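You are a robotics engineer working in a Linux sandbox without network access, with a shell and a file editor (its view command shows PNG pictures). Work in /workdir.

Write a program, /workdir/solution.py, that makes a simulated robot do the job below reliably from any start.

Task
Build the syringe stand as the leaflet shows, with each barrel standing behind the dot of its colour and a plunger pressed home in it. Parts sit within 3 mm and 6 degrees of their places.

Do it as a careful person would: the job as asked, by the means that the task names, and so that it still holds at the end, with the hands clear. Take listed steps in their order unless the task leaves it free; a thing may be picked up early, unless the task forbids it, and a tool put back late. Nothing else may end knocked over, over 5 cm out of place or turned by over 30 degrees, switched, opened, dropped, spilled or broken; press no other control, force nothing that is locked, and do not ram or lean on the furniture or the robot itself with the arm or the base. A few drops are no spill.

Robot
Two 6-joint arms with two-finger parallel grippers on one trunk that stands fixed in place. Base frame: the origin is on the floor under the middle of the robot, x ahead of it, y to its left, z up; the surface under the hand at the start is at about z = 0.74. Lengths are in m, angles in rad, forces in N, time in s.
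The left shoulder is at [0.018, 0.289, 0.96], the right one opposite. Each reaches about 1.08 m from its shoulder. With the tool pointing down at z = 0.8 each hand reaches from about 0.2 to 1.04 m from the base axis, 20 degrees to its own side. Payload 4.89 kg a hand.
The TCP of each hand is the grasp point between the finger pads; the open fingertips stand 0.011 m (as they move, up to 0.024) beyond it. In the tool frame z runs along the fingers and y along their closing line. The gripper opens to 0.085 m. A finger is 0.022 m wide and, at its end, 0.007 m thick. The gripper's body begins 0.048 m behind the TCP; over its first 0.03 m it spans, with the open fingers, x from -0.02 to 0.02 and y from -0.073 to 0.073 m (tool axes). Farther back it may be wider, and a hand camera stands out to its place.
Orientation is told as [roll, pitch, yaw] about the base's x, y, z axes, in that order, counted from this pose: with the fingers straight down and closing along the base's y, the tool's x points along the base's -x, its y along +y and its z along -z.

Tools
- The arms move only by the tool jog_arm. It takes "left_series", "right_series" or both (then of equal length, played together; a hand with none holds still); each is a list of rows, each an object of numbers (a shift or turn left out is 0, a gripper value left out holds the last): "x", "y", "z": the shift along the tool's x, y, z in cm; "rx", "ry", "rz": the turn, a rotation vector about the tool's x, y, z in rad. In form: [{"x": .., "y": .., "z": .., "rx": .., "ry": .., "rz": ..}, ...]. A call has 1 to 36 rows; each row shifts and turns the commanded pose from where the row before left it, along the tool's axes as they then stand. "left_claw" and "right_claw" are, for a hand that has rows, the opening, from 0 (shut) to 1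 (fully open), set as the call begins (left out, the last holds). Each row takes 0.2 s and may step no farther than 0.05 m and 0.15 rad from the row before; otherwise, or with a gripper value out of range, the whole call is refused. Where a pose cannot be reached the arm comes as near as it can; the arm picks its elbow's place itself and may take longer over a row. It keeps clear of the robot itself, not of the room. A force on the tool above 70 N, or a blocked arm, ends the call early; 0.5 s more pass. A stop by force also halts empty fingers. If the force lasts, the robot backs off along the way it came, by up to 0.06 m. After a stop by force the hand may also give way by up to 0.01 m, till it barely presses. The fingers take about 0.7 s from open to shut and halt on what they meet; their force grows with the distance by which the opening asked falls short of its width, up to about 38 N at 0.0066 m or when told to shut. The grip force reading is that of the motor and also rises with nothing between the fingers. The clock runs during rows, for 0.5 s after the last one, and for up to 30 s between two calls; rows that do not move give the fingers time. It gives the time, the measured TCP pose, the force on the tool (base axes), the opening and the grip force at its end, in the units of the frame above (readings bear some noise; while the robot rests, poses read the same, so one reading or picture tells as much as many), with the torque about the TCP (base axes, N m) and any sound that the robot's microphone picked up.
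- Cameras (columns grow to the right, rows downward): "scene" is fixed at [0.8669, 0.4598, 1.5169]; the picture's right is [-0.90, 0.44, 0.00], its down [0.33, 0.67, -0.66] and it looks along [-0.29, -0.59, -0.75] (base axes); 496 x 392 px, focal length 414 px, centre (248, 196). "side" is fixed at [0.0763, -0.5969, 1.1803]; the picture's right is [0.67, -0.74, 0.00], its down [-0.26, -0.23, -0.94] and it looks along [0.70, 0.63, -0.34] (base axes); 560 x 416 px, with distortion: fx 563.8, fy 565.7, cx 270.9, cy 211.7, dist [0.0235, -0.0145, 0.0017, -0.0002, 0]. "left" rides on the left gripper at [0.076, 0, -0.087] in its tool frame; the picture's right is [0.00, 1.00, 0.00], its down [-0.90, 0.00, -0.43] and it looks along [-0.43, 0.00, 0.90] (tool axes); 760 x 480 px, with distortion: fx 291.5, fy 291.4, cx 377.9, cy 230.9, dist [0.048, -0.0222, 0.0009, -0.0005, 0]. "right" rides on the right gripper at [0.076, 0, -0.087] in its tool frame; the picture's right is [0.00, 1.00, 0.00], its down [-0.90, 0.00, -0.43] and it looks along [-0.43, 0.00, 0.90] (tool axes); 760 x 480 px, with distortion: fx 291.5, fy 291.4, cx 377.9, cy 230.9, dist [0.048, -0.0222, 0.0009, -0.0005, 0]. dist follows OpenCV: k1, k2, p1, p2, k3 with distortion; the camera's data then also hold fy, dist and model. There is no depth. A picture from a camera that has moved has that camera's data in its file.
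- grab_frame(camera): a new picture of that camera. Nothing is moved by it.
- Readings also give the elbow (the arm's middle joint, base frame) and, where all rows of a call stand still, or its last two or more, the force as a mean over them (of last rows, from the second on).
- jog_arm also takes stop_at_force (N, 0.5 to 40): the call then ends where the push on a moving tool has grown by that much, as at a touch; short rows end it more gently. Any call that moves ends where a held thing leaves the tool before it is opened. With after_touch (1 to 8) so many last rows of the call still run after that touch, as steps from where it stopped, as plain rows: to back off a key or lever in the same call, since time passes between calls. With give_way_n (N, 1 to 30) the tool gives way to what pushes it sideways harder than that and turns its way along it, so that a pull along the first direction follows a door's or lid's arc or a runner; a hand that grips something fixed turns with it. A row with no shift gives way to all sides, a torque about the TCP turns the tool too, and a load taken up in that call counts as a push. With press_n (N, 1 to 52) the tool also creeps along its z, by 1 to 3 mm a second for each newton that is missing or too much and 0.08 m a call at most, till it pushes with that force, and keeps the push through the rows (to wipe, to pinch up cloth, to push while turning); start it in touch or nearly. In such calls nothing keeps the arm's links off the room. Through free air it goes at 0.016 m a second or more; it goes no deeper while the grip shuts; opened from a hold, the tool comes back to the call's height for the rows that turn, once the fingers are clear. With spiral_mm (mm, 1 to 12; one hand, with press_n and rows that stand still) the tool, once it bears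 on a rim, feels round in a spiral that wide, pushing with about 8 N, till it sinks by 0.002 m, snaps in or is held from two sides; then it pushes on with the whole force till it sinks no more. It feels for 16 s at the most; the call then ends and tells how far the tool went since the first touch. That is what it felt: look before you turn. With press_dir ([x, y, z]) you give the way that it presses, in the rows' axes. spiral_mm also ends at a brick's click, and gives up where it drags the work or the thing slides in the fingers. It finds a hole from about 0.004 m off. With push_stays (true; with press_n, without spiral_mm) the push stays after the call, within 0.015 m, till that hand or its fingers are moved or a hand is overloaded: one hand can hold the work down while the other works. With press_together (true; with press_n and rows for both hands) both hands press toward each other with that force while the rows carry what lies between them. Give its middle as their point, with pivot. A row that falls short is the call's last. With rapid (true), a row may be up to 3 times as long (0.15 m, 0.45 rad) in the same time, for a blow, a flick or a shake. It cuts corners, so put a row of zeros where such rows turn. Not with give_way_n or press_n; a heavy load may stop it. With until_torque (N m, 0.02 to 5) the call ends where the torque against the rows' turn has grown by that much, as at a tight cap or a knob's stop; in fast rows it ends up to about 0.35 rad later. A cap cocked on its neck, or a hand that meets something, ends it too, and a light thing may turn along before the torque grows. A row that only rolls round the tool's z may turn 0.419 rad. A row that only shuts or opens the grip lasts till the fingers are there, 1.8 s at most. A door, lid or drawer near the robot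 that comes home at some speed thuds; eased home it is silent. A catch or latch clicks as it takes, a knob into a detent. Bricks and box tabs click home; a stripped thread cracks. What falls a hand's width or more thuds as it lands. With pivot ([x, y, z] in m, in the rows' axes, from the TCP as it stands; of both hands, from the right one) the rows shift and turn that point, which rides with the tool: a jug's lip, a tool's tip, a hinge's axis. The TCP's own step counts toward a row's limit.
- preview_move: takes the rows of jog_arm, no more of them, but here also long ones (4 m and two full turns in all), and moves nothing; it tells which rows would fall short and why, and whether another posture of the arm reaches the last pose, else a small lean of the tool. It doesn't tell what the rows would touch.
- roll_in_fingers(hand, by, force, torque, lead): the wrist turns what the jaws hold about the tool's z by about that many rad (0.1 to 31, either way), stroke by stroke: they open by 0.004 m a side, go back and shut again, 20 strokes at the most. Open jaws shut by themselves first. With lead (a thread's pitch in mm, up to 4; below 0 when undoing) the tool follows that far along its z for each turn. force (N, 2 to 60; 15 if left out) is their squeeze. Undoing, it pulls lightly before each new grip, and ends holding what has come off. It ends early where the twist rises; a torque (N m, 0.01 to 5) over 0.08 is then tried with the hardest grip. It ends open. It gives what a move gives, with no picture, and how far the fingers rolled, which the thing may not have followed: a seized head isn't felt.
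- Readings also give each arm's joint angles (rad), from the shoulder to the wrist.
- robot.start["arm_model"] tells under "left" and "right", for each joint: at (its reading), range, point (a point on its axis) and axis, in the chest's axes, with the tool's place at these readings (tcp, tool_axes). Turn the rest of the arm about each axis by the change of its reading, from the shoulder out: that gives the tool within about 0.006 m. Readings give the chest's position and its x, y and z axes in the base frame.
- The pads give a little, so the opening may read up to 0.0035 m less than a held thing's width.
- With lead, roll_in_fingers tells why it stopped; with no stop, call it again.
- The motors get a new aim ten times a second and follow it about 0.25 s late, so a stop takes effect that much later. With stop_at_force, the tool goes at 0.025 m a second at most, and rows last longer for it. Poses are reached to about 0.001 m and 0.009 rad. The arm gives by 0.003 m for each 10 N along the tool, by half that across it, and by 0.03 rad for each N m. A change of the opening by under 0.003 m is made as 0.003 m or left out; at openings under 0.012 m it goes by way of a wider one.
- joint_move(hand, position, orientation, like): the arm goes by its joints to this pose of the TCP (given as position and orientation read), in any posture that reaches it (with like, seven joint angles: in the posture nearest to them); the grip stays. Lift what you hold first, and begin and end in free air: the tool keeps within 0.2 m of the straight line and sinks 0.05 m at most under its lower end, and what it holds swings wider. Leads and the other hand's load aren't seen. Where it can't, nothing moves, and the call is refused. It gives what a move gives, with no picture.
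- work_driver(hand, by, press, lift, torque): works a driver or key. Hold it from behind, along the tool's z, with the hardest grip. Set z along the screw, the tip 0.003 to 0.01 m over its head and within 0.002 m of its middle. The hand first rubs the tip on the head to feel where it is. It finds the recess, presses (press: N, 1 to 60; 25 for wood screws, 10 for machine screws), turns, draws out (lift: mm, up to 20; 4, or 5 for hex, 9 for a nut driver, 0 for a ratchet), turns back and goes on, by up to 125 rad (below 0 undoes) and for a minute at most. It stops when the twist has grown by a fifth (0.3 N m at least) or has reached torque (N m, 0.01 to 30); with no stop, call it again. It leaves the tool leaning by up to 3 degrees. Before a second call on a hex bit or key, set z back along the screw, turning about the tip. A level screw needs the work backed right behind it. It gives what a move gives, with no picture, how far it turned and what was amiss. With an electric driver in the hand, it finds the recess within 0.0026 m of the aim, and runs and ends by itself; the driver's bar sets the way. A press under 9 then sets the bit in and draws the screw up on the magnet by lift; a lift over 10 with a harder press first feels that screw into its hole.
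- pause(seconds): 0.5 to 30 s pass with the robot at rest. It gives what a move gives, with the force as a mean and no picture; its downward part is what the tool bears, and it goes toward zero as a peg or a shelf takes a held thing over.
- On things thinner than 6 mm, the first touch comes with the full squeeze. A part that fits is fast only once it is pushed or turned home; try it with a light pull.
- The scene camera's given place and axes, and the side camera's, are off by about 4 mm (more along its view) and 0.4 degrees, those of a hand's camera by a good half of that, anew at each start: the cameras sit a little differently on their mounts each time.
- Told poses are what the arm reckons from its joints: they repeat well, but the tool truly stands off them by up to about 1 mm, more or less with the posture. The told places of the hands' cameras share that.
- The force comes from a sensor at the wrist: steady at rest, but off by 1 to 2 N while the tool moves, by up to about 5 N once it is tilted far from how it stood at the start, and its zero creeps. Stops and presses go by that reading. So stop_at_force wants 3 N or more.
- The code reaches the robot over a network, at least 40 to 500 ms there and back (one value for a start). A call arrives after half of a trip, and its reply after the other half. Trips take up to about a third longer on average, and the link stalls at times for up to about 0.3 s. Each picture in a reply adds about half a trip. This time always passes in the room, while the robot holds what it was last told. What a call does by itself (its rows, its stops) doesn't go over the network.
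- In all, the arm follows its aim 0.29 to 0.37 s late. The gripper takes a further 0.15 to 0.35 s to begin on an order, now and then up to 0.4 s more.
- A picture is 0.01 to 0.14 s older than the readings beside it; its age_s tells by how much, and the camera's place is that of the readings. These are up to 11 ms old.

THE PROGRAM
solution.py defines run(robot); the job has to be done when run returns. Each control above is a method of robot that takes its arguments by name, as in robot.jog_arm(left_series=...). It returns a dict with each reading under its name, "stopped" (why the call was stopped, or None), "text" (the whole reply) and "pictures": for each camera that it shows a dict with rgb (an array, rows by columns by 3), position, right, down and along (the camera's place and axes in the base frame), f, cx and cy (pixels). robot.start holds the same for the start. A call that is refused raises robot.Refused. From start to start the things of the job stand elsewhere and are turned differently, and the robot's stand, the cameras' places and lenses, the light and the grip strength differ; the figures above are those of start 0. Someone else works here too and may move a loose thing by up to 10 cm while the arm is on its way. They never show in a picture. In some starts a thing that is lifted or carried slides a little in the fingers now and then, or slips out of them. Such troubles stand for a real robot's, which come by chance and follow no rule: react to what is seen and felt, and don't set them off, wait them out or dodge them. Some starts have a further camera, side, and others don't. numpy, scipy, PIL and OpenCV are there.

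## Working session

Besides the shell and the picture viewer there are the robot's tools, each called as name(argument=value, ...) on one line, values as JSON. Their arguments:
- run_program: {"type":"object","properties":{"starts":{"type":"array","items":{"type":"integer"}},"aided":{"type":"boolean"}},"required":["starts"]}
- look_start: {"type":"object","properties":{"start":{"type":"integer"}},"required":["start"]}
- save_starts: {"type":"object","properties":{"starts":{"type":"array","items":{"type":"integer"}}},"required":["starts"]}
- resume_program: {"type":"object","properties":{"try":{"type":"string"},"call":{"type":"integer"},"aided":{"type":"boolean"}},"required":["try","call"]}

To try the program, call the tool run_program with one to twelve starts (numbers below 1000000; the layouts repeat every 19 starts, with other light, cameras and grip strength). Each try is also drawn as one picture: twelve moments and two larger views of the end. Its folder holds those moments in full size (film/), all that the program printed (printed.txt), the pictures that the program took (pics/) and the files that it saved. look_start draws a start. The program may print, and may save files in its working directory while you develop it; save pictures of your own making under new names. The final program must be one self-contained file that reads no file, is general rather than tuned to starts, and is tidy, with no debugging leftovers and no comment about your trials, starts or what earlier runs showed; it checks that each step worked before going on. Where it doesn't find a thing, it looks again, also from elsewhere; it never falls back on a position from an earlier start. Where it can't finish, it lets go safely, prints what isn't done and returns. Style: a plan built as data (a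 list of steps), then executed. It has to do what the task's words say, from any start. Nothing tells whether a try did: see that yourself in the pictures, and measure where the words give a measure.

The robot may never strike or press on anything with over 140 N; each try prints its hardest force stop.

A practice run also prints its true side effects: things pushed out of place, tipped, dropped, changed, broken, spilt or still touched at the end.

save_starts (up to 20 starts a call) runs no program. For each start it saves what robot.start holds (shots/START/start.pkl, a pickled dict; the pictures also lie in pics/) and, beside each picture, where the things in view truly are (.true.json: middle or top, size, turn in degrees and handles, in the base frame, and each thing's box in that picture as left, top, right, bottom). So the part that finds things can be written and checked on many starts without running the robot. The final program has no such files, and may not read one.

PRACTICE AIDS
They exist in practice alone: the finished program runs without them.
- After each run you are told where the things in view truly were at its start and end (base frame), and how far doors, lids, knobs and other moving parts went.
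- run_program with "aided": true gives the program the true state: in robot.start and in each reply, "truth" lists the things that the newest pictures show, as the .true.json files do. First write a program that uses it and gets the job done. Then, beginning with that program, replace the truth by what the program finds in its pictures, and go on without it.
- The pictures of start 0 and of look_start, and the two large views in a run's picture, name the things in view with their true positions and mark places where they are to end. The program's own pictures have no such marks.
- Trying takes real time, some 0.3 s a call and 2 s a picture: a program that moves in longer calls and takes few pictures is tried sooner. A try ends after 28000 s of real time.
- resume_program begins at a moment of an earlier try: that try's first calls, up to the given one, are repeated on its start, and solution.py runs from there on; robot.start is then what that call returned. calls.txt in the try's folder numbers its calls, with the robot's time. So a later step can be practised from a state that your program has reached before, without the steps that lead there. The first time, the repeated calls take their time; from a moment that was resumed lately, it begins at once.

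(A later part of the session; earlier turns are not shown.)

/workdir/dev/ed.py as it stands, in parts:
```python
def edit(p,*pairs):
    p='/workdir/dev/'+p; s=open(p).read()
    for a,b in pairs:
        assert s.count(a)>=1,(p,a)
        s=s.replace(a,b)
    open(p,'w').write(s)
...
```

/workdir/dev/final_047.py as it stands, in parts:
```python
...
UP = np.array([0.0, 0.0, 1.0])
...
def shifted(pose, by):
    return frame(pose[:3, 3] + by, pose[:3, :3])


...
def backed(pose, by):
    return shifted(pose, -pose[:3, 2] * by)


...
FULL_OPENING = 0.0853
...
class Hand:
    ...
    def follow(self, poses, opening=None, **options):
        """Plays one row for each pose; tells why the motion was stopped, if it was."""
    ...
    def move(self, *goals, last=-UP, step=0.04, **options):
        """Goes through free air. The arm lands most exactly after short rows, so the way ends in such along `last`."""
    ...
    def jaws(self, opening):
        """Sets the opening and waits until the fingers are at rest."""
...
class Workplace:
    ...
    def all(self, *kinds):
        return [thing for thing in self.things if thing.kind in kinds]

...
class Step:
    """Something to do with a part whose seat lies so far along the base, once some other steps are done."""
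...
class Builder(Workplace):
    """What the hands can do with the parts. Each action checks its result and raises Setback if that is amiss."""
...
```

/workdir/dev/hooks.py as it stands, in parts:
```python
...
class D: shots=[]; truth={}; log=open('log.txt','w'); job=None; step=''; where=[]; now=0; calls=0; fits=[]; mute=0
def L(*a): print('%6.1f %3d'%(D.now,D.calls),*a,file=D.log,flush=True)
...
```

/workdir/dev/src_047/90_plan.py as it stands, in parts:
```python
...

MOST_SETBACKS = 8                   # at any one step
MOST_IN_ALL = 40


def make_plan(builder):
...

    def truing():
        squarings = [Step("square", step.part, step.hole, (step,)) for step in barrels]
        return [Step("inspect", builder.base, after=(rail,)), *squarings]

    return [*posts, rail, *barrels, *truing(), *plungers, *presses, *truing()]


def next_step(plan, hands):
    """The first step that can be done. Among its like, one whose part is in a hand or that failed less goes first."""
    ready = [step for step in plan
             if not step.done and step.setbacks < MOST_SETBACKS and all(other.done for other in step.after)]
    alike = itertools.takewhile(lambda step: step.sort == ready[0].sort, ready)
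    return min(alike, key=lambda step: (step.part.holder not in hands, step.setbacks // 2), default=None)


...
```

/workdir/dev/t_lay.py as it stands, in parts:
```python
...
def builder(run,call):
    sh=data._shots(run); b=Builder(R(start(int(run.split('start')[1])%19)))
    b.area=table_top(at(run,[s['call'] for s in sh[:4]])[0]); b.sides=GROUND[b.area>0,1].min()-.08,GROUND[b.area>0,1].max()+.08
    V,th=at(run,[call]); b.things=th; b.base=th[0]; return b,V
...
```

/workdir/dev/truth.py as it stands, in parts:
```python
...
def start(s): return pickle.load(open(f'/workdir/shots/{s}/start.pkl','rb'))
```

```bash
cd /workdir/dev; python - <<'E'
from ed import edit
edit('src/90_plan.py',("""MOST_SETBACKS = 8                   # at any one step
MOST_IN_ALL = 40
""","""PATIENCE = 8                        # after so many setbacks a step waits for the others, which may clear its way
MOST_SETBACKS = 14                  # at any one step
MOST_IN_ALL = 45
"""),("""    def truing():
        squarings = [Step("square", step.part, step.hole, (step,)) for step in barrels]
        return [Step("inspect", builder.base, after=(rail,)), *squarings]

    return [*posts, rail, *barrels, *truing(), *plungers, *presses, *truing()]
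""","""    def truing(after):
        inspection = Step("inspect", builder.base, after=tuple(after))
        return [inspection, *(Step("square", step.part, step.hole, (inspection,)) for step in barrels)]

    return [*posts, rail, *barrels, *truing(barrels), *plungers, *presses, *truing(presses)]
"""),("""             if not step.done and step.setbacks < MOST_SETBACKS and all(other.done for other in step.after)]
    alike""","""             if not step.done and step.setbacks < MOST_SETBACKS and all(other.done for other in step.after)]
    ready = [step for step in ready if step.setbacks < PATIENCE] or ready
    alike"""))
E
cat > liftdrop.py <<'E'


# forced drops (dev): the first two barrels are let go just after they are drawn out of their blocks
D.most=30; D.dropped=[]; D.r=None
_fe=Builder.fetch
def fetch(self,hand,part,grip):
    _fe(self,hand,part,grip)
    if D.r is None: D.r=np.random.default_rng(int(abs(np.sum(hand.robot.start['pictures']['scene']['rgb'][::50,::50].astype(int)))))
    if part.kind=='barrel' and part not in D.dropped and len(D.dropped)<2:
        D.dropped.append(part); a=D.r.uniform(0,2*np.pi)
        hand.move(shifted(hand.aim,.008*np.array([np.cos(a),np.sin(a),0])),last=UP,step=.01)
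        L('  DROP',part.name,np.round(part.middle,3))
        z=[dict(x=0.)]*4
        hand.robot.jog_arm(**{hand.side+'_series':z,hand.side+'_claw':.036/FULL_OPENING})
        hand.follow([backed(hand.aim,.02),backed(hand.aim,.04)]); hand.jaws(0)
Builder.fetch=fetch
_in=Builder.inspect
def inspect(self,step):
    print('all barrels in at',D.now); raise RuntimeError('enough')
Builder.inspect=inspect
E
cd ..; dev/build.sh dev/liftdrop.py
```

```text
(no output)
```

run_program(starts=[3130,3131,3132,3133,3134,3135,3136,3137], aided=true)

```text
start 3130: the program ran to its end; ended at 705 s after 277 calls; force stops 0; side effects: none; picture: runs/049_start3130/film.png
truly, at the start (base frame, m): syringe stand base middle [0.788, 0.1, 0.758], turned -93.0 degrees; stand post middle [0.637, 0.366, 0.797], turned -94.0 degrees; stand post middle [0.707, -0.122, 0.797], turned -91.0 degrees; stand rail middle [0.636, 0.09, 0.757], turned -113.0 degrees; syringe barrel middle [0.76, -0.148, 0.805], turned -1.0 degrees; syringe barrel middle [0.742, 0.384, 0.805], turned -94.0 degrees; syringe barrel middle [0.811, -0.099, 0.805], turned -91.0 degrees; syringe barrel middle [0.689, 0.338, 0.805], turned -4.0 degrees; syringe plunger middle [0.81, -0.149, 0.794], turned -91.0 degrees; syringe plunger middle [0.739, 0.334, 0.794], turned -94.0 degrees; syringe plunger middle [0.761, -0.098, 0.794], turned -91.0 degrees; syringe plunger middle [0.692, 0.388, 0.794], turned -94.0 degrees; drying block middle [0.688, 0.363, 0.758], turned -94.0 degrees; drying block middle [0.759, -0.123, 0.758], turned -91.0 degrees; rail rest middle [0.636, 0.09, 0.746], turned -113.0 degrees
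truly, at the end (base frame, m): syringe stand base middle [0.788, 0.1, 0.758], turned -93.0 degrees; stand post middle [0.804, 0.212, 0.797], turned -93.0 degrees; stand post middle [0.793, -0.012, 0.797], turned -78.0 degrees; stand rail middle [0.798, 0.1, 0.823], turned 87.0 degrees; syringe barrel middle [0.801, 0.169, 0.805], turned -94.0 degrees; syringe barrel middle [0.799, 0.123, 0.805], turned -94.0 degrees; syringe barrel middle [0.797, 0.077, 0.805], turned -94.0 degrees; syringe barrel middle [0.795, 0.031, 0.805], turned -99.0 degrees; syringe plunger middle [0.81, -0.149, 0.794], turned -91.0 degrees; syringe plunger middle [0.738, 0.334, 0.794], turned -94.0 degrees; syringe plunger middle [0.761, -0.098, 0.794], turned -91.0 degrees; syringe plunger middle [0.692, 0.388, 0.794], turned -94.0 degrees; rail rest middle [0.637, 0.09, 0.746], turned -113.0 degrees; drying block middle [0.688, 0.363, 0.758], turned -94.0 degrees; drying block middle [0.759, -0.123, 0.758], turned -91.0 degrees; syringe leaflet middle [1.017, 0.192, 0.873], turned -96.0 degrees
Setback while trying to build in the red barrel: the red barrel has slipped out.
Setback while trying to build in the red barrel: the red barrel cannot be built in as it is held.
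all barrels in at 703.3
CRASH build in the yellow barrel RuntimeError('enough')
VERDICT False po0.7 po1.0 ra0.5 ba1.0/-1 ba0.8/-1 ba0.7/-1 ba0.9/-6 pl181.1 pl223.2 pl181.8 pl137.7

start 3131: the program ran to its end; ended at 738 s after 298 calls; force stops 0; side effects: none; picture: runs/049_start3131/film.png
truly, at the start (base frame, m): syringe stand base middle [0.678, 0.041, 0.758], turned -88.0 degrees; stand post middle [0.56, 0.278, 0.797], turned -66.0 degrees; stand post middle [0.576, -0.182, 0.797], turned -82.0 degrees; stand rail middle [0.509, 0.059, 0.757], turned -77.0 degrees; syringe barrel middle [0.632, -0.2, 0.805], turned 8.0 degrees; syringe barrel middle [0.645, 0.343, 0.805], turned -66.0 degrees; syringe barrel middle [0.675, -0.143, 0.805], turned -82.0 degrees; syringe barrel middle [0.619, 0.277, 0.805], turned 24.0 degrees; syringe plunger middle [0.682, -0.193, 0.794], turned -82.0 degrees; syringe plunger middle [0.665, 0.298, 0.794], turned -66.0 degrees; syringe plunger middle [0.626, -0.15, 0.794], turned -82.0 degrees; syringe plunger middle [0.599, 0.323, 0.794], turned -66.0 degrees; drying block middle [0.627, -0.175, 0.758], turned -82.0 degrees; drying block middle [0.607, 0.299, 0.758], turned -66.0 degrees; rail rest middle [0.509, 0.059, 0.746], turned -77.0 degrees; syringe leaflet middle [0.934, 0.12, 0.873], turned -100.0 degrees
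truly, at the end (base frame, m): syringe stand base middle [0.678, 0.041, 0.758], turned -88.0 degrees; stand post middle [0.685, 0.153, 0.797], turned -73.0 degrees; stand post middle [0.692, -0.071, 0.797], turned -103.0 degrees; stand rail middle [0.688, 0.041, 0.823], turned -88.0 degrees; syringe barrel middle [0.687, 0.11, 0.805], turned -99.0 degrees; syringe barrel middle [0.687, 0.064, 0.805], turned -94.0 degrees; syringe barrel middle [0.689, 0.019, 0.805], turned -82.0 degrees; syringe barrel middle [0.69, -0.028, 0.805], turned 93.0 degrees; syringe plunger middle [0.682, -0.193, 0.794], turned -82.0 degrees; syringe plunger middle [0.665, 0.298, 0.794], turned -66.0 degrees; syringe plunger middle [0.626, -0.15, 0.794], turned -82.0 degrees; syringe plunger middle [0.599, 0.323, 0.794], turned -66.0 degrees; rail rest middle [0.51, 0.059, 0.746], turned -77.0 degrees; drying block middle [0.607, 0.299, 0.758], turned -66.0 degrees; drying block middle [0.627, -0.175, 0.758], turned -82.0 degrees; syringe leaflet middle [0.934, 0.12, 0.873], turned -100.0 degrees
Setback while trying to build in the red barrel: the red barrel has slipped out.
Setback while trying to build in the blue barrel: the blue barrel has slipped out.
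all barrels in at 736.0
CRASH build in the yellow barrel RuntimeError('enough')
VERDICT False po1.0 po0.5 ra0.3 ba1.5/-11 ba0.6/-6 ba0.8/6 ba0.8/1 pl192.3 pl225.8 pl183.3 pl143.0

start 3132: the program ran to its end; ended at 1282 s after 512 calls; force stops 0; side effects: none; picture: runs/049_start3132/film.png
truly, at the start (base frame, m): syringe stand base middle [0.732, -0.03, 0.758], turned 105.0 degrees; stand post middle [0.629, 0.171, 0.797], turned -82.0 degrees; stand post middle [0.569, -0.28, 0.797], turned -98.0 degrees; stand rail middle [0.565, -0.041, 0.757], turned -102.0 degrees; syringe barrel middle [0.619, -0.312, 0.805], turned -8.0 degrees; syringe barrel middle [0.729, 0.21, 0.805], turned -82.0 degrees; syringe barrel middle [0.675, -0.27, 0.805], turned -98.0 degrees; syringe barrel middle [0.686, 0.154, 0.805], turned 8.0 degrees; syringe plunger middle [0.668, -0.32, 0.794], turned -98.0 degrees; syringe plunger middle [0.736, 0.16, 0.794], turned -82.0 degrees; syringe plunger middle [0.626, -0.263, 0.794], turned -98.0 degrees; syringe plunger middle [0.68, 0.203, 0.794], turned -82.0 degrees; drying block middle [0.62, -0.287, 0.758], turned -98.0 degrees; drying block middle [0.681, 0.178, 0.758], turned -82.0 degrees; rail rest middle [0.565, -0.041, 0.746], turned -102.0 degrees
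truly, at the end (base frame, m): syringe stand base middle [0.732, -0.031, 0.758], turned 105.0 degrees; stand post middle [0.693, 0.075, 0.797], turned -75.0 degrees; stand post middle [0.753, -0.141, 0.797], turned -90.0 degrees; stand rail middle [0.723, -0.033, 0.823], turned -75.0 degrees; syringe barrel middle [0.741, -0.1, 0.805], turned 108.0 degrees; syringe barrel middle [0.729, -0.055, 0.805], turned -78.0 degrees; syringe barrel middle [0.716, -0.011, 0.805], turned -78.0 degrees; syringe barrel middle [0.704, 0.034, 0.805], turned 94.0 degrees; syringe plunger middle [0.741, -0.1, 0.83], turned -97.0 degrees; syringe plunger middle [0.704, 0.034, 0.83], turned -63.0 degrees; syringe plunger middle [0.729, -0.055, 0.83], turned -86.0 degrees; syringe plunger middle [0.68, 0.203, 0.794], turned -83.0 degrees; rail rest middle [0.565, -0.041, 0.746], turned -102.0 degrees; drying block middle [0.681, 0.178, 0.758], turned -83.0 degrees; drying block middle [0.621, -0.288, 0.758], turned -98.0 degrees; syringe leaflet middle [1.004, -0.115, 0.873], turned -76.0 degrees
Setback while trying to build in the red barrel: the red barrel has slipped out.
Setback while trying to build in the blue barrel: the blue barrel has slipped out.
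Setback while trying to build in the green barrel: the right hand did not get where it should: stopped in row 12 (right hand): the force on the tool changed by as much as was asked; the commanded pose now lies on the row's line, as far along as the tool got.
Setback while trying to build in the green barrel: the right hand did not get where it should: stopped in row 12 (right hand): the force on the tool changed by as much as was asked; the commanded pose now lies on the row's line, as far along as the tool got.
Setback while trying to build in the green barrel: the right hand did not get where it should: stopped in row 12 (right hand): the force on the tool changed by as much as was asked; the commanded pose now lies on the row's line, as far along as the tool got.
Setback while trying to build in the green barrel: the right hand did not get where it should: stopped in row 12 (right hand): the force on the tool changed by as much as was asked; the commanded pose now lies on the row's line, as far along as the tool got.
Setback while trying to build in the green barrel: the right hand did not get where it should: stopped in row 12 (right hand): the force on the tool changed by as much as was asked; the commanded pose now lies on the row's line, as far along as the tool got.
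Setback while trying to build in the green barrel: the right hand did not get where it should: stopped in row 12 (right hand): the force on the tool changed by as much as was asked; the commanded pose now lies on the row's line, as far along as the tool got.
Setback while trying to build in the green barrel: the right hand did not get where it should: stopped in row 13 (right hand): the force on the tool changed by as much as was asked; the commanded pose now lies on the row's line, as far along as the tool got.
Setback while trying to build in the green barrel: the green barrel is not where it was.
all barrels in at 1280.4
CRASH build in the green barrel RuntimeError('enough')
VERDICT False po1.9 po0.6 ra0.9 ba1.0/3 ba1.2/-3 ba0.7/-3 ba1.2/-11 pl0.9 pl1.1 pl45.4 pl1.1

start 3133: the program ran to its end; ended at 1090 s after 427 calls; force stops 0; side effects: none; picture: runs/049_start3133/film.png
truly, at the start (base frame, m): syringe stand base middle [0.745, -0.131, 0.758], turned 68.0 degrees; stand post middle [0.694, 0.101, 0.797], turned -50.0 degrees; stand post middle [0.666, -0.351, 0.797], turned -104.0 degrees; stand rail middle [0.559, -0.123, 0.757], turned -101.0 degrees; syringe barrel middle [0.713, -0.388, 0.805], turned -14.0 degrees; syringe barrel middle [0.758, 0.187, 0.805], turned -50.0 degrees; syringe barrel middle [0.773, -0.352, 0.805], turned -104.0 degrees; syringe barrel middle [0.751, 0.116, 0.805], turned 40.0 degrees; syringe plunger middle [0.761, -0.4, 0.794], turned -104.0 degrees; syringe plunger middle [0.79, 0.148, 0.794], turned -50.0 degrees; syringe plunger middle [0.725, -0.34, 0.794], turned -104.0 degrees; syringe plunger middle [0.719, 0.155, 0.794], turned -50.0 degrees; drying block middle [0.717, -0.364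, 0.758], turned -104.0 degrees; drying block middle [0.734, 0.134, 0.758], turned -50.0 degrees; rail rest middle [0.559, -0.123, 0.746], turned -101.0 degrees
truly, at the end (base frame, m): syringe stand base middle [0.745, -0.131, 0.758], turned 68.0 degrees; stand post middle [0.778, -0.023, 0.797], turned -53.0 degrees; stand post middle [0.694, -0.231, 0.797], turned -83.0 degrees; stand rail middle [0.736, -0.128, 0.823], turned -112.0 degrees; syringe barrel middle [0.71, -0.191, 0.805], turned -111.0 degrees; syringe barrel middle [0.727, -0.149, 0.805], turned -110.0 degrees; syringe barrel middle [0.744, -0.106, 0.805], turned -112.0 degrees; syringe barrel middle [0.762, -0.063, 0.805], turned -90.0 degrees; syringe plunger middle [0.761, -0.4, 0.794], turned -104.0 degrees; syringe plunger middle [0.79, 0.148, 0.794], turned -55.0 degrees; syringe plunger middle [0.725, -0.34, 0.794], turned -104.0 degrees; syringe plunger middle [0.719, 0.156, 0.794], turned -51.0 degrees; drying block middle [0.734, 0.135, 0.758], turned -51.0 degrees; rail rest middle [0.558, -0.123, 0.746], turned -101.0 degrees; syringe leaflet middle [0.964, -0.078, 0.873], turned -90.0 degrees; drying block middle [0.717, -0.364, 0.758], turned -104.0 degrees
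Setback while trying to build in the blue barrel: the blue barrel has slipped out.
Setback while trying to build in the blue barrel: the blue barrel is not where it was.
Setback while trying to build in the red barrel: the red barrel has slipped out.
Setback while trying to build in the blue barrel: the blue barrel is not where it was.
Setback while trying to build in the blue barrel: the blue barrel is not where it was.
Setback while trying to build in the blue barrel: there is no free way for the left hand.
all barrels in at 1088.6
CRASH build in the blue barrel RuntimeError('enough')
VERDICT False po0.4 po0.6 ra0.8 ba0.6/1 ba0.7/2 ba0.6/0 ba0.7/22 pl153.9 pl194.8 pl237.7 pl216.2

start 3134: the program ran to its end; ended at 571 s after 214 calls; force stops 0; side effects: none; picture: runs/049_start3134/film.png
truly, at the start (base frame, m): syringe stand base middle [0.745, -0.05, 0.758], turned 114.0 degrees; stand post middle [0.618, 0.241, 0.797], turned -111.0 degrees; stand post middle [0.65, -0.326, 0.797], turned -94.0 degrees; stand rail middle [0.567, -0.083, 0.757], turned -76.0 degrees; syringe barrel middle [0.702, -0.354, 0.805], turned -4.0 degrees; syringe barrel middle [0.724, 0.227, 0.805], turned -111.0 degrees; syringe barrel middle [0.756, -0.308, 0.805], turned -94.0 degrees; syringe barrel middle [0.659, 0.198, 0.805], turned -21.0 degrees; syringe plunger middle [0.752, -0.358, 0.794], turned -94.0 degrees; syringe plunger middle [0.706, 0.181, 0.794], turned -111.0 degrees; syringe plunger middle [0.706, -0.304, 0.794], turned -94.0 degrees; syringe plunger middle [0.677, 0.245, 0.794], turned -111.0 degrees; drying block middle [0.666, 0.222, 0.758], turned -111.0 degrees; drying block middle [0.702, -0.329, 0.758], turned -94.0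 degrees; rail rest middle [0.567, -0.083, 0.746], turned -76.0 degrees
truly, at the end (base frame, m): syringe stand base middle [0.745, -0.05, 0.758], turned 114.0 degrees; stand post middle [0.69, 0.048, 0.797], turned -111.0 degrees; stand post middle [0.782, -0.157, 0.797], turned -81.0 degrees; stand rail middle [0.736, -0.055, 0.823], turned -66.0 degrees; syringe barrel middle [0.764, -0.117, 0.805], turned -55.0 degrees; syringe barrel middle [0.745, -0.076, 0.805], turned 108.0 degrees; syringe barrel middle [0.726, -0.033, 0.805], turned -65.0 degrees; syringe barrel middle [0.708, 0.009, 0.805], turned -62.0 degrees; syringe plunger middle [0.752, -0.358, 0.794], turned -94.0 degrees; syringe plunger middle [0.706, 0.181, 0.794], turned -110.0 degrees; syringe plunger middle [0.706, -0.304, 0.794], turned -94.0 degrees; syringe plunger middle [0.677, 0.245, 0.794], turned -110.0 degrees; rail rest middle [0.567, -0.083, 0.746], turned -75.0 degrees; drying block middle [0.702, -0.329, 0.758], turned -94.0 degrees; drying block middle [0.666, 0.222, 0.758], turned -110.0 degrees; syringe leaflet middle [1.011, -0.084, 0.873], turned -79.0 degrees
all barrels in at 567.8
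CRASH build in the green barrel RuntimeError('enough')
VERDICT False po0.9 po0.5 ra0.9 ba0.5/11 ba1.1/-6 ba0.7/1 ba0.5/4 pl199.0 pl235.1 pl218.1 pl175.8

start 3135: the program ran to its end; ended at 727 s after 262 calls; force stops 0; side effects: none; picture: runs/049_start3135/film.png
truly, at the start (base frame, m): syringe stand base middle [0.749, -0.083, 0.758], turned -78.0 degrees; stand post middle [0.626, 0.181, 0.797], turned -63.0 degrees; stand post middle [0.697, -0.341, 0.797], turned -66.0 degrees; stand rail middle [0.583, -0.148, 0.757], turned -85.0 degrees; syringe barrel middle [0.756, -0.341, 0.805], turned 24.0 degrees; syringe barrel middle [0.707, 0.251, 0.805], turned -63.0 degrees; syringe barrel middle [0.781, -0.275, 0.805], turned -66.0 degrees; syringe barrel middle [0.686, 0.184, 0.805], turned 27.0 degrees; syringe plunger middle [0.802, -0.321, 0.794], turned -66.0 degrees; syringe plunger middle [0.73, 0.206, 0.794], turned -63.0 degrees; syringe plunger middle [0.736, -0.296, 0.794], turned -66.0 degrees; syringe plunger middle [0.663, 0.228, 0.794], turned -63.0 degrees; drying block middle [0.672, 0.205, 0.758], turned -63.0 degrees; drying block middle [0.744, -0.319, 0.758], turned -66.0 degrees; rail rest middle [0.583, -0.148, 0.746], turned -85.0 degrees
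truly, at the end (base frame, m): syringe stand base middle [0.749, -0.083, 0.758], turned -78.0 degrees; stand post middle [0.736, 0.028, 0.797], turned -62.0 degrees; stand post middle [0.782, -0.191, 0.797], turned -79.0 degrees; stand rail middle [0.759, -0.082, 0.823], turned -78.0 degrees; syringe barrel middle [0.745, -0.014, 0.805], turned 107.0 degrees; syringe barrel middle [0.754, -0.059, 0.805], turned -67.0 degrees; syringe barrel middle [0.763, -0.104, 0.805], turned -77.0 degrees; syringe barrel middle [0.773, -0.149, 0.805], turned 100.0 degrees; syringe plunger middle [0.802, -0.321, 0.794], turned -66.0 degrees; syringe plunger middle [0.73, 0.206, 0.794], turned -63.0 degrees; syringe plunger middle [0.736, -0.296, 0.794], turned -66.0 degrees; syringe plunger middle [0.663, 0.228, 0.794], turned -63.0 degrees; rail rest middle [0.585, -0.148, 0.746], turned -85.0 degrees; drying block middle [0.744, -0.319, 0.758], turned -66.0 degrees; syringe leaflet middle [0.991, -0.035, 0.873], turned -92.0 degrees; drying block middle [0.672, 0.205, 0.758], turned -63.0 degrees
Setback while trying to build in the blue barrel: the blue barrel has slipped out.
all barrels in at 723.5
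CRASH build in the green barrel RuntimeError('enough')
VERDICT False po0.8 po0.6 ra1.1 ba0.9/5 ba0.8/11 ba1.0/1 ba0.8/-2 pl222.9 pl241.0 pl197.9 pl156.4

start 3136: the program ran to its end; ended at 566 s after 216 calls; force stops 0; side effects: none; picture: runs/049_start3136/film.png
truly, at the start (base frame, m): syringe stand base middle [0.819, 0.071, 0.758], turned -73.0 degrees; stand post middle [0.683, 0.337, 0.797], turned -96.0 degrees; stand post middle [0.737, -0.172, 0.797], turned -76.0 degrees; stand rail middle [0.622, 0.051, 0.757], turned -105.0 degrees; syringe barrel middle [0.795, -0.182, 0.805], turned 14.0 degrees; syringe barrel middle [0.789, 0.351, 0.805], turned -96.0 degrees; syringe barrel middle [0.831, -0.122, 0.805], turned -76.0 degrees; syringe barrel middle [0.734, 0.306, 0.805], turned -6.0 degrees; syringe plunger middle [0.844, -0.17, 0.794], turned -76.0 degrees; syringe plunger middle [0.784, 0.301, 0.794], turned -96.0 degrees; syringe plunger middle [0.783, -0.134, 0.794], turned -76.0 degrees; syringe plunger middle [0.739, 0.356, 0.794], turned -96.0 degrees; drying block middle [0.735, 0.331, 0.758], turned -96.0 degrees; drying block middle [0.787, -0.159, 0.758], turned -76.0 degrees; rail rest middle [0.622, 0.051, 0.746], turned -105.0 degrees; syringe leaflet middle [1.019, 0.135, 0.873], turned -89.0 degrees
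truly, at the end (base frame, m): syringe stand base middle [0.818, 0.071, 0.758], turned -73.0 degrees; stand post middle [0.795, 0.181, 0.797], turned -102.0 degrees; stand post middle [0.861, -0.033, 0.797], turned -58.0 degrees; stand rail middle [0.828, 0.074, 0.823], turned -73.0 degrees; syringe barrel middle [0.808, 0.14, 0.805], turned 110.0 degrees; syringe barrel middle [0.821, 0.096, 0.805], turned -58.0 degrees; syringe barrel middle [0.835, 0.052, 0.805], turned -74.0 degrees; syringe barrel middle [0.848, 0.008, 0.805], turned -75.0 degrees; syringe plunger middle [0.843, -0.17, 0.794], turned -76.0 degrees; syringe plunger middle [0.784, 0.301, 0.794], turned -96.0 degrees; syringe plunger middle [0.783, -0.134, 0.794], turned -76.0 degrees; syringe plunger middle [0.739, 0.356, 0.794], turned -96.0 degrees; rail rest middle [0.623, 0.051, 0.746], turned -105.0 degrees; drying block middle [0.787, -0.158, 0.758], turned -76.0 degrees; syringe leaflet middle [1.019, 0.135, 0.873], turned -89.0 degrees; drying block middle [0.735, 0.331, 0.758], turned -96.0 degrees
all barrels in at 563.9
CRASH build in the green barrel RuntimeError('enough')
VERDICT False po0.3 po0.8 ra0.4 ba0.8/3 ba0.5/15 ba0.9/-1 ba0.6/-2 pl166.8 pl211.5 pl196.2 pl160.2

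start 3137: the program ran to its end; ended at 1804 s after 618 calls; force stops 0; side effects: none; picture: runs/049_start3137/film.png
truly, at the start (base frame, m): syringe stand base middle [0.826, 0.055, 0.758], turned -75.0 degrees; stand post middle [0.626, 0.28, 0.797], turned -79.0 degrees; stand post middle [0.72, -0.18, 0.797], turned -116.0 degrees; stand rail middle [0.626, 0.055, 0.757], turned -82.0 degrees; syringe barrel middle [0.757, -0.227, 0.805], turned -26.0 degrees; syringe barrel middle [0.723, 0.325, 0.805], turned -79.0 degrees; syringe barrel middle [0.824, -0.204, 0.805], turned -116.0 degrees; syringe barrel middle [0.684, 0.266, 0.805], turned 11.0 degrees; syringe plunger middle [0.802, -0.249, 0.794], turned -116.0 degrees; syringe plunger middle [0.733, 0.276, 0.794], turned -79.0 degrees; syringe plunger middle [0.78, -0.182, 0.794], turned -116.0 degrees; syringe plunger middle [0.674, 0.315, 0.794], turned -79.0 degrees; drying block middle [0.677, 0.29, 0.758], turned -79.0 degrees; drying block middle [0.767, -0.203, 0.758], turned -116.0 degrees; rail rest middle [0.626, 0.055, 0.746], turned -82.0 degrees
truly, at the end (base frame, m): syringe stand base middle [0.826, 0.055, 0.758], turned -75.0 degrees; stand post middle [0.808, 0.166, 0.797], turned -105.0 degrees; stand post middle [0.864, -0.051, 0.797], turned -106.0 degrees; stand rail middle [0.836, 0.057, 0.823], turned -75.0 degrees; syringe barrel middle [0.819, 0.124, 0.805], turned 101.0 degrees; syringe barrel middle [0.83, 0.079, 0.805], turned -71.0 degrees; syringe barrel middle [0.842, 0.035, 0.805], turned -79.0 degrees; syringe barrel middle [0.854, -0.01, 0.805], turned -108.0 degrees; syringe plunger middle [0.854, -0.01, 0.83], turned -75.0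 degrees; syringe plunger middle [0.733, 0.276, 0.794], turned -79.0 degrees; syringe plunger middle [0.842, 0.035, 0.83], turned -91.0 degrees; syringe plunger middle [0.83, 0.079, 0.83], turned -84.0 degrees; rail rest middle [0.626, 0.054, 0.746], turned -82.0 degrees; drying block middle [0.677, 0.29, 0.758], turned -79.0 degrees; syringe leaflet middle [1.053, 0.084, 0.873], turned -88.0 degrees; drying block middle [0.767, -0.203, 0.758], turned -116.0 degrees
Setback while trying to build in the red barrel: the red barrel has slipped out.
Setback while trying to build in the red barrel: no grip on the red barrel has room.
Setback while trying to build in the blue barrel: the blue barrel has slipped out.
Setback while trying to build in the blue barrel: no grip on the blue barrel has room.
Setback while trying to build in the red barrel: the red barrel is not where it was.
Setback while trying to build in the red barrel: no grip on the red barrel has room.
Setback while trying to build in the blue barrel: there is no free way for the left hand.
Setback while trying to build in the blue barrel: the blue barrel is not where it was.
Setback while trying to build in the red barrel: no grip on the red barrel has room.
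Setback while trying to build in the red barrel: no grip on the red barrel has room.
Setback while trying to build in the red barrel: no grip on the red barrel has room.
Setback while trying to build in the red barrel: no grip on the red barrel has room.
all barrels in at 1801.8
CRASH build in the red barrel RuntimeError('enough')
VERDICT False po1.4 po0.8 ra0.7 ba1.3/-4 ba1.0/4 ba0.7/-4 ba1.2/-33 pl46.9 pl0.9 pl0.6 pl1.1
```

```bash
cd /workdir && ls dev dev/src && cat dev/build.sh && wc -l dev/src/* && cat dev/src/90_plan.py
```

```text
dev:
aided_job.py
bench.py
build.sh
data.py
drops.py
e1.py
e2.py
e3.py
e4.py
e5.py
e6.py
ecommon.py
ed.py
final_047.py
forcedrag.py
geo.py
hooks.py
lg.sh
lib0.py
liftdrop.py
load.py
lookonly.py
margins.py
moves.py
railoff.py
shots.py
show.py
spiral.py
src
src_028
src_041
src_044
src_047
src_pre
t_606.py
t_bore.py
t_btone.py
t_cal.py
t_col.py
t_dim.py
t_firm.py
t_flange.py
t_hand.py
t_lay.py
t_light.py
t_load.py
t_loose.py
t_over.py
t_plan.py
t_rad.py
t_res.py
t_search.py
t_seek.py
t_sight.py
t_stand.py
t_survey.py
t_table.py
t_tones.py
t_track.py
t_x.py
truth.py
x1.py
x2.py
x3.py
xcommon.py

dev/src:
10_geometry.py
20_shapes.py
30_planning.py
40_camera.py
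45_fit.py
50_search.py
60_hand.py
70_workplace.py
80_job.py
90_plan.py
#!/bin/sh
# usage: build.sh [extra files]   (dev build with hooks);  build.sh final
cd /workdir
if [ "$1" = final ]; then cat dev/src/*.py > solution.py; else cat dev/src/*.py dev/hooks.py "$@" > solution.py; fi
python -m py_compile solution.py
   117 dev/src/10_geometry.py
   256 dev/src/20_shapes.py
   241 dev/src/30_planning.py
   121 dev/src/40_camera.py
   132 dev/src/45_fit.py
   272 dev/src/50_search.py
   130 dev/src/60_hand.py
   421 dev/src/70_workplace.py
   380 dev/src/80_job.py
    80 dev/src/90_plan.py
  2150 total
# -------------------------------------------------------------------------------- the plan

PATIENCE = 8                        # after so many setbacks a step waits for the others, which may clear its way
MOST_SETBACKS = 14                  # at any one step
MOST_IN_ALL = 45


def make_plan(builder):
    """The steps in the leaflet's order. Parts that stand in front in their block are taken first."""
    def right_to_left(holes):
        return sorted(holes, key=lambda x: carry(builder.base.pose, (x, 0, 0))[1])

    posts = sorted(builder.all("post"), key=lambda post: post.pose[1, 3])
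    posts = [Step("build_in", post, hole) for post, hole in zip(posts, right_to_left(POST_HOLES))]
    rail = Step("build_in", builder.all("rail")[0], after=tuple(posts))
    barrels = sorted(builder.all("barrel"), key=lambda barrel: barrel.place[1, 3])
    barrels = [Step("build_in", barrel, builder.holes[barrel.colour], (rail,)) for barrel in barrels]
    barrel_at = {step.hole: step for step in barrels}
    plungers = sorted(builder.all("plunger"), key=lambda plunger: (plunger.holder.pose[1, 3], plunger.place[1, 3]))
    holes = np.array(right_to_left(BARREL_HOLES))[[1, 0, 2, 3]]
    plungers = [Step("build_in", plunger, hole, (barrel_at[hole],)) for plunger, hole in zip(plungers, holes)]
    presses = [Step("press", step.part, step.hole, (step,)) for step in plungers]

    def truing(after):
        inspection = Step("inspect", builder.base, after=tuple(after))
        return [inspection, *(Step("square", step.part, step.hole, (inspection,)) for step in barrels)]

    return [*posts, rail, *barrels, *truing(barrels), *plungers, *presses, *truing(presses)]


def next_step(plan, hands):
    """The first step that can be done. Among its like, one whose part is in a hand or that failed less goes first."""
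    ready = [step for step in plan
             if not step.done and step.setbacks < MOST_SETBACKS and all(other.done for other in step.after)]
    ready = [step for step in ready if step.setbacks < PATIENCE] or ready
    alike = itertools.takewhile(lambda step: step.sort == ready[0].sort, ready)
    return min(alike, key=lambda step: (step.part.holder not in hands, step.setbacks // 2), default=None)


def reopen(plan, builder):
    """Steps whose part is out of its place have to be done again, and so has all that follows from them."""
    for step in plan:
        if step.action == "build_in" and (step.part in builder.lost or step.part.stand is not builder.base):
            step.done = False
        step.done &= all(other.done for other in step.after)


def attempt(what, action, *arguments):
    """Tells whether the action worked. A fit that breaks down on a useless picture is a setback like any other."""
    try:
        action(*arguments)
    except (Setback, ValueError) as setback:
        print(f"Setback while trying to {what}: {setback}.")
        return False
    return True


def execute(plan, builder):
    """Does the steps; after a setback it looks round and takes up whatever is not done."""
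    while (step := next_step(plan, builder.hands)) and sum(step.setbacks for step in plan) < MOST_IN_ALL:
        step.done = attempt(step, getattr(builder, step.action), step)
        if not step.done:
            step.setbacks += 1
            any(attempt("look round", builder.recover) for _ in range(3))
            reopen(plan, builder)
    for step in plan:
        if step.part.holder in builder.hands:
            attempt(f"lay down the {step.part.name}", builder.lay_down, step.part.holder, step)


def run(robot):
    builder = Builder(robot)
    if not any(attempt("find the parts", builder.survey) for _ in range(4)):
        print("Nothing is done: the parts were not found.")
        return
    plan = make_plan(builder)
    execute(plan, builder)
    attempt("take the hands away", builder.get_clear)
    undone = dict.fromkeys(str(step) for step in plan if not step.done)
    print("Not done: " + ", ".join(undone) + "." if undone else "The stand is built.")
```

```bash
cd /workdir && ls runs | tail -30 && cat dev/lg.sh && cat dev/liftdrop.py
```

```text
045_start3113
045_start3114
045_start3115
045_start3116
045_start3117
046_start3118
046_start3119
046_start3125
046_start3128
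047_start5000
047_start5001
047_start5002
047_start5003
047_start5004
047_start5005
047_start5006
047_start5007
047_start5008
047_start5009
047_start5010
047_start5011
048_start5004
049_start3130
049_start3131
049_start3132
049_start3133
049_start3134
049_start3135
049_start3136
049_start3137
#!/bin/sh
# lg.sh run [from-line] : compact log
cut -c1-${W:-175} /workdir/runs/$1/log.txt | grep -v 'track r. base\|track l. base\|  bring\|  let_go\|  line_up' | sed -n "${2:-8},${3:-\$}p"


# forced drops (dev): the first two barrels are let go just after they are drawn out of their blocks
D.most=30; D.dropped=[]; D.r=None
_fe=Builder.fetch
def fetch(self,hand,part,grip):
    _fe(self,hand,part,grip)
    if D.r is None: D.r=np.random.default_rng(int(abs(np.sum(hand.robot.start['pictures']['scene']['rgb'][::50,::50].astype(int)))))
    if part.kind=='barrel' and part not in D.dropped and len(D.dropped)<2:
        D.dropped.append(part); a=D.r.uniform(0,2*np.pi)
        hand.move(shifted(hand.aim,.008*np.array([np.cos(a),np.sin(a),0])),last=UP,step=.01)
        L('  DROP',part.name,np.round(part.middle,3))
        z=[dict(x=0.)]*4
        hand.robot.jog_arm(**{hand.side+'_series':z,hand.side+'_claw':.036/FULL_OPENING})
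        hand.follow([backed(hand.aim,.02),backed(hand.aim,.04)]); hand.jaws(0)
Builder.fetch=fetch
_in=Builder.inspect
def inspect(self,step):
    print('all barrels in at',D.now); raise RuntimeError('enough')
Builder.inspect=inspect
```

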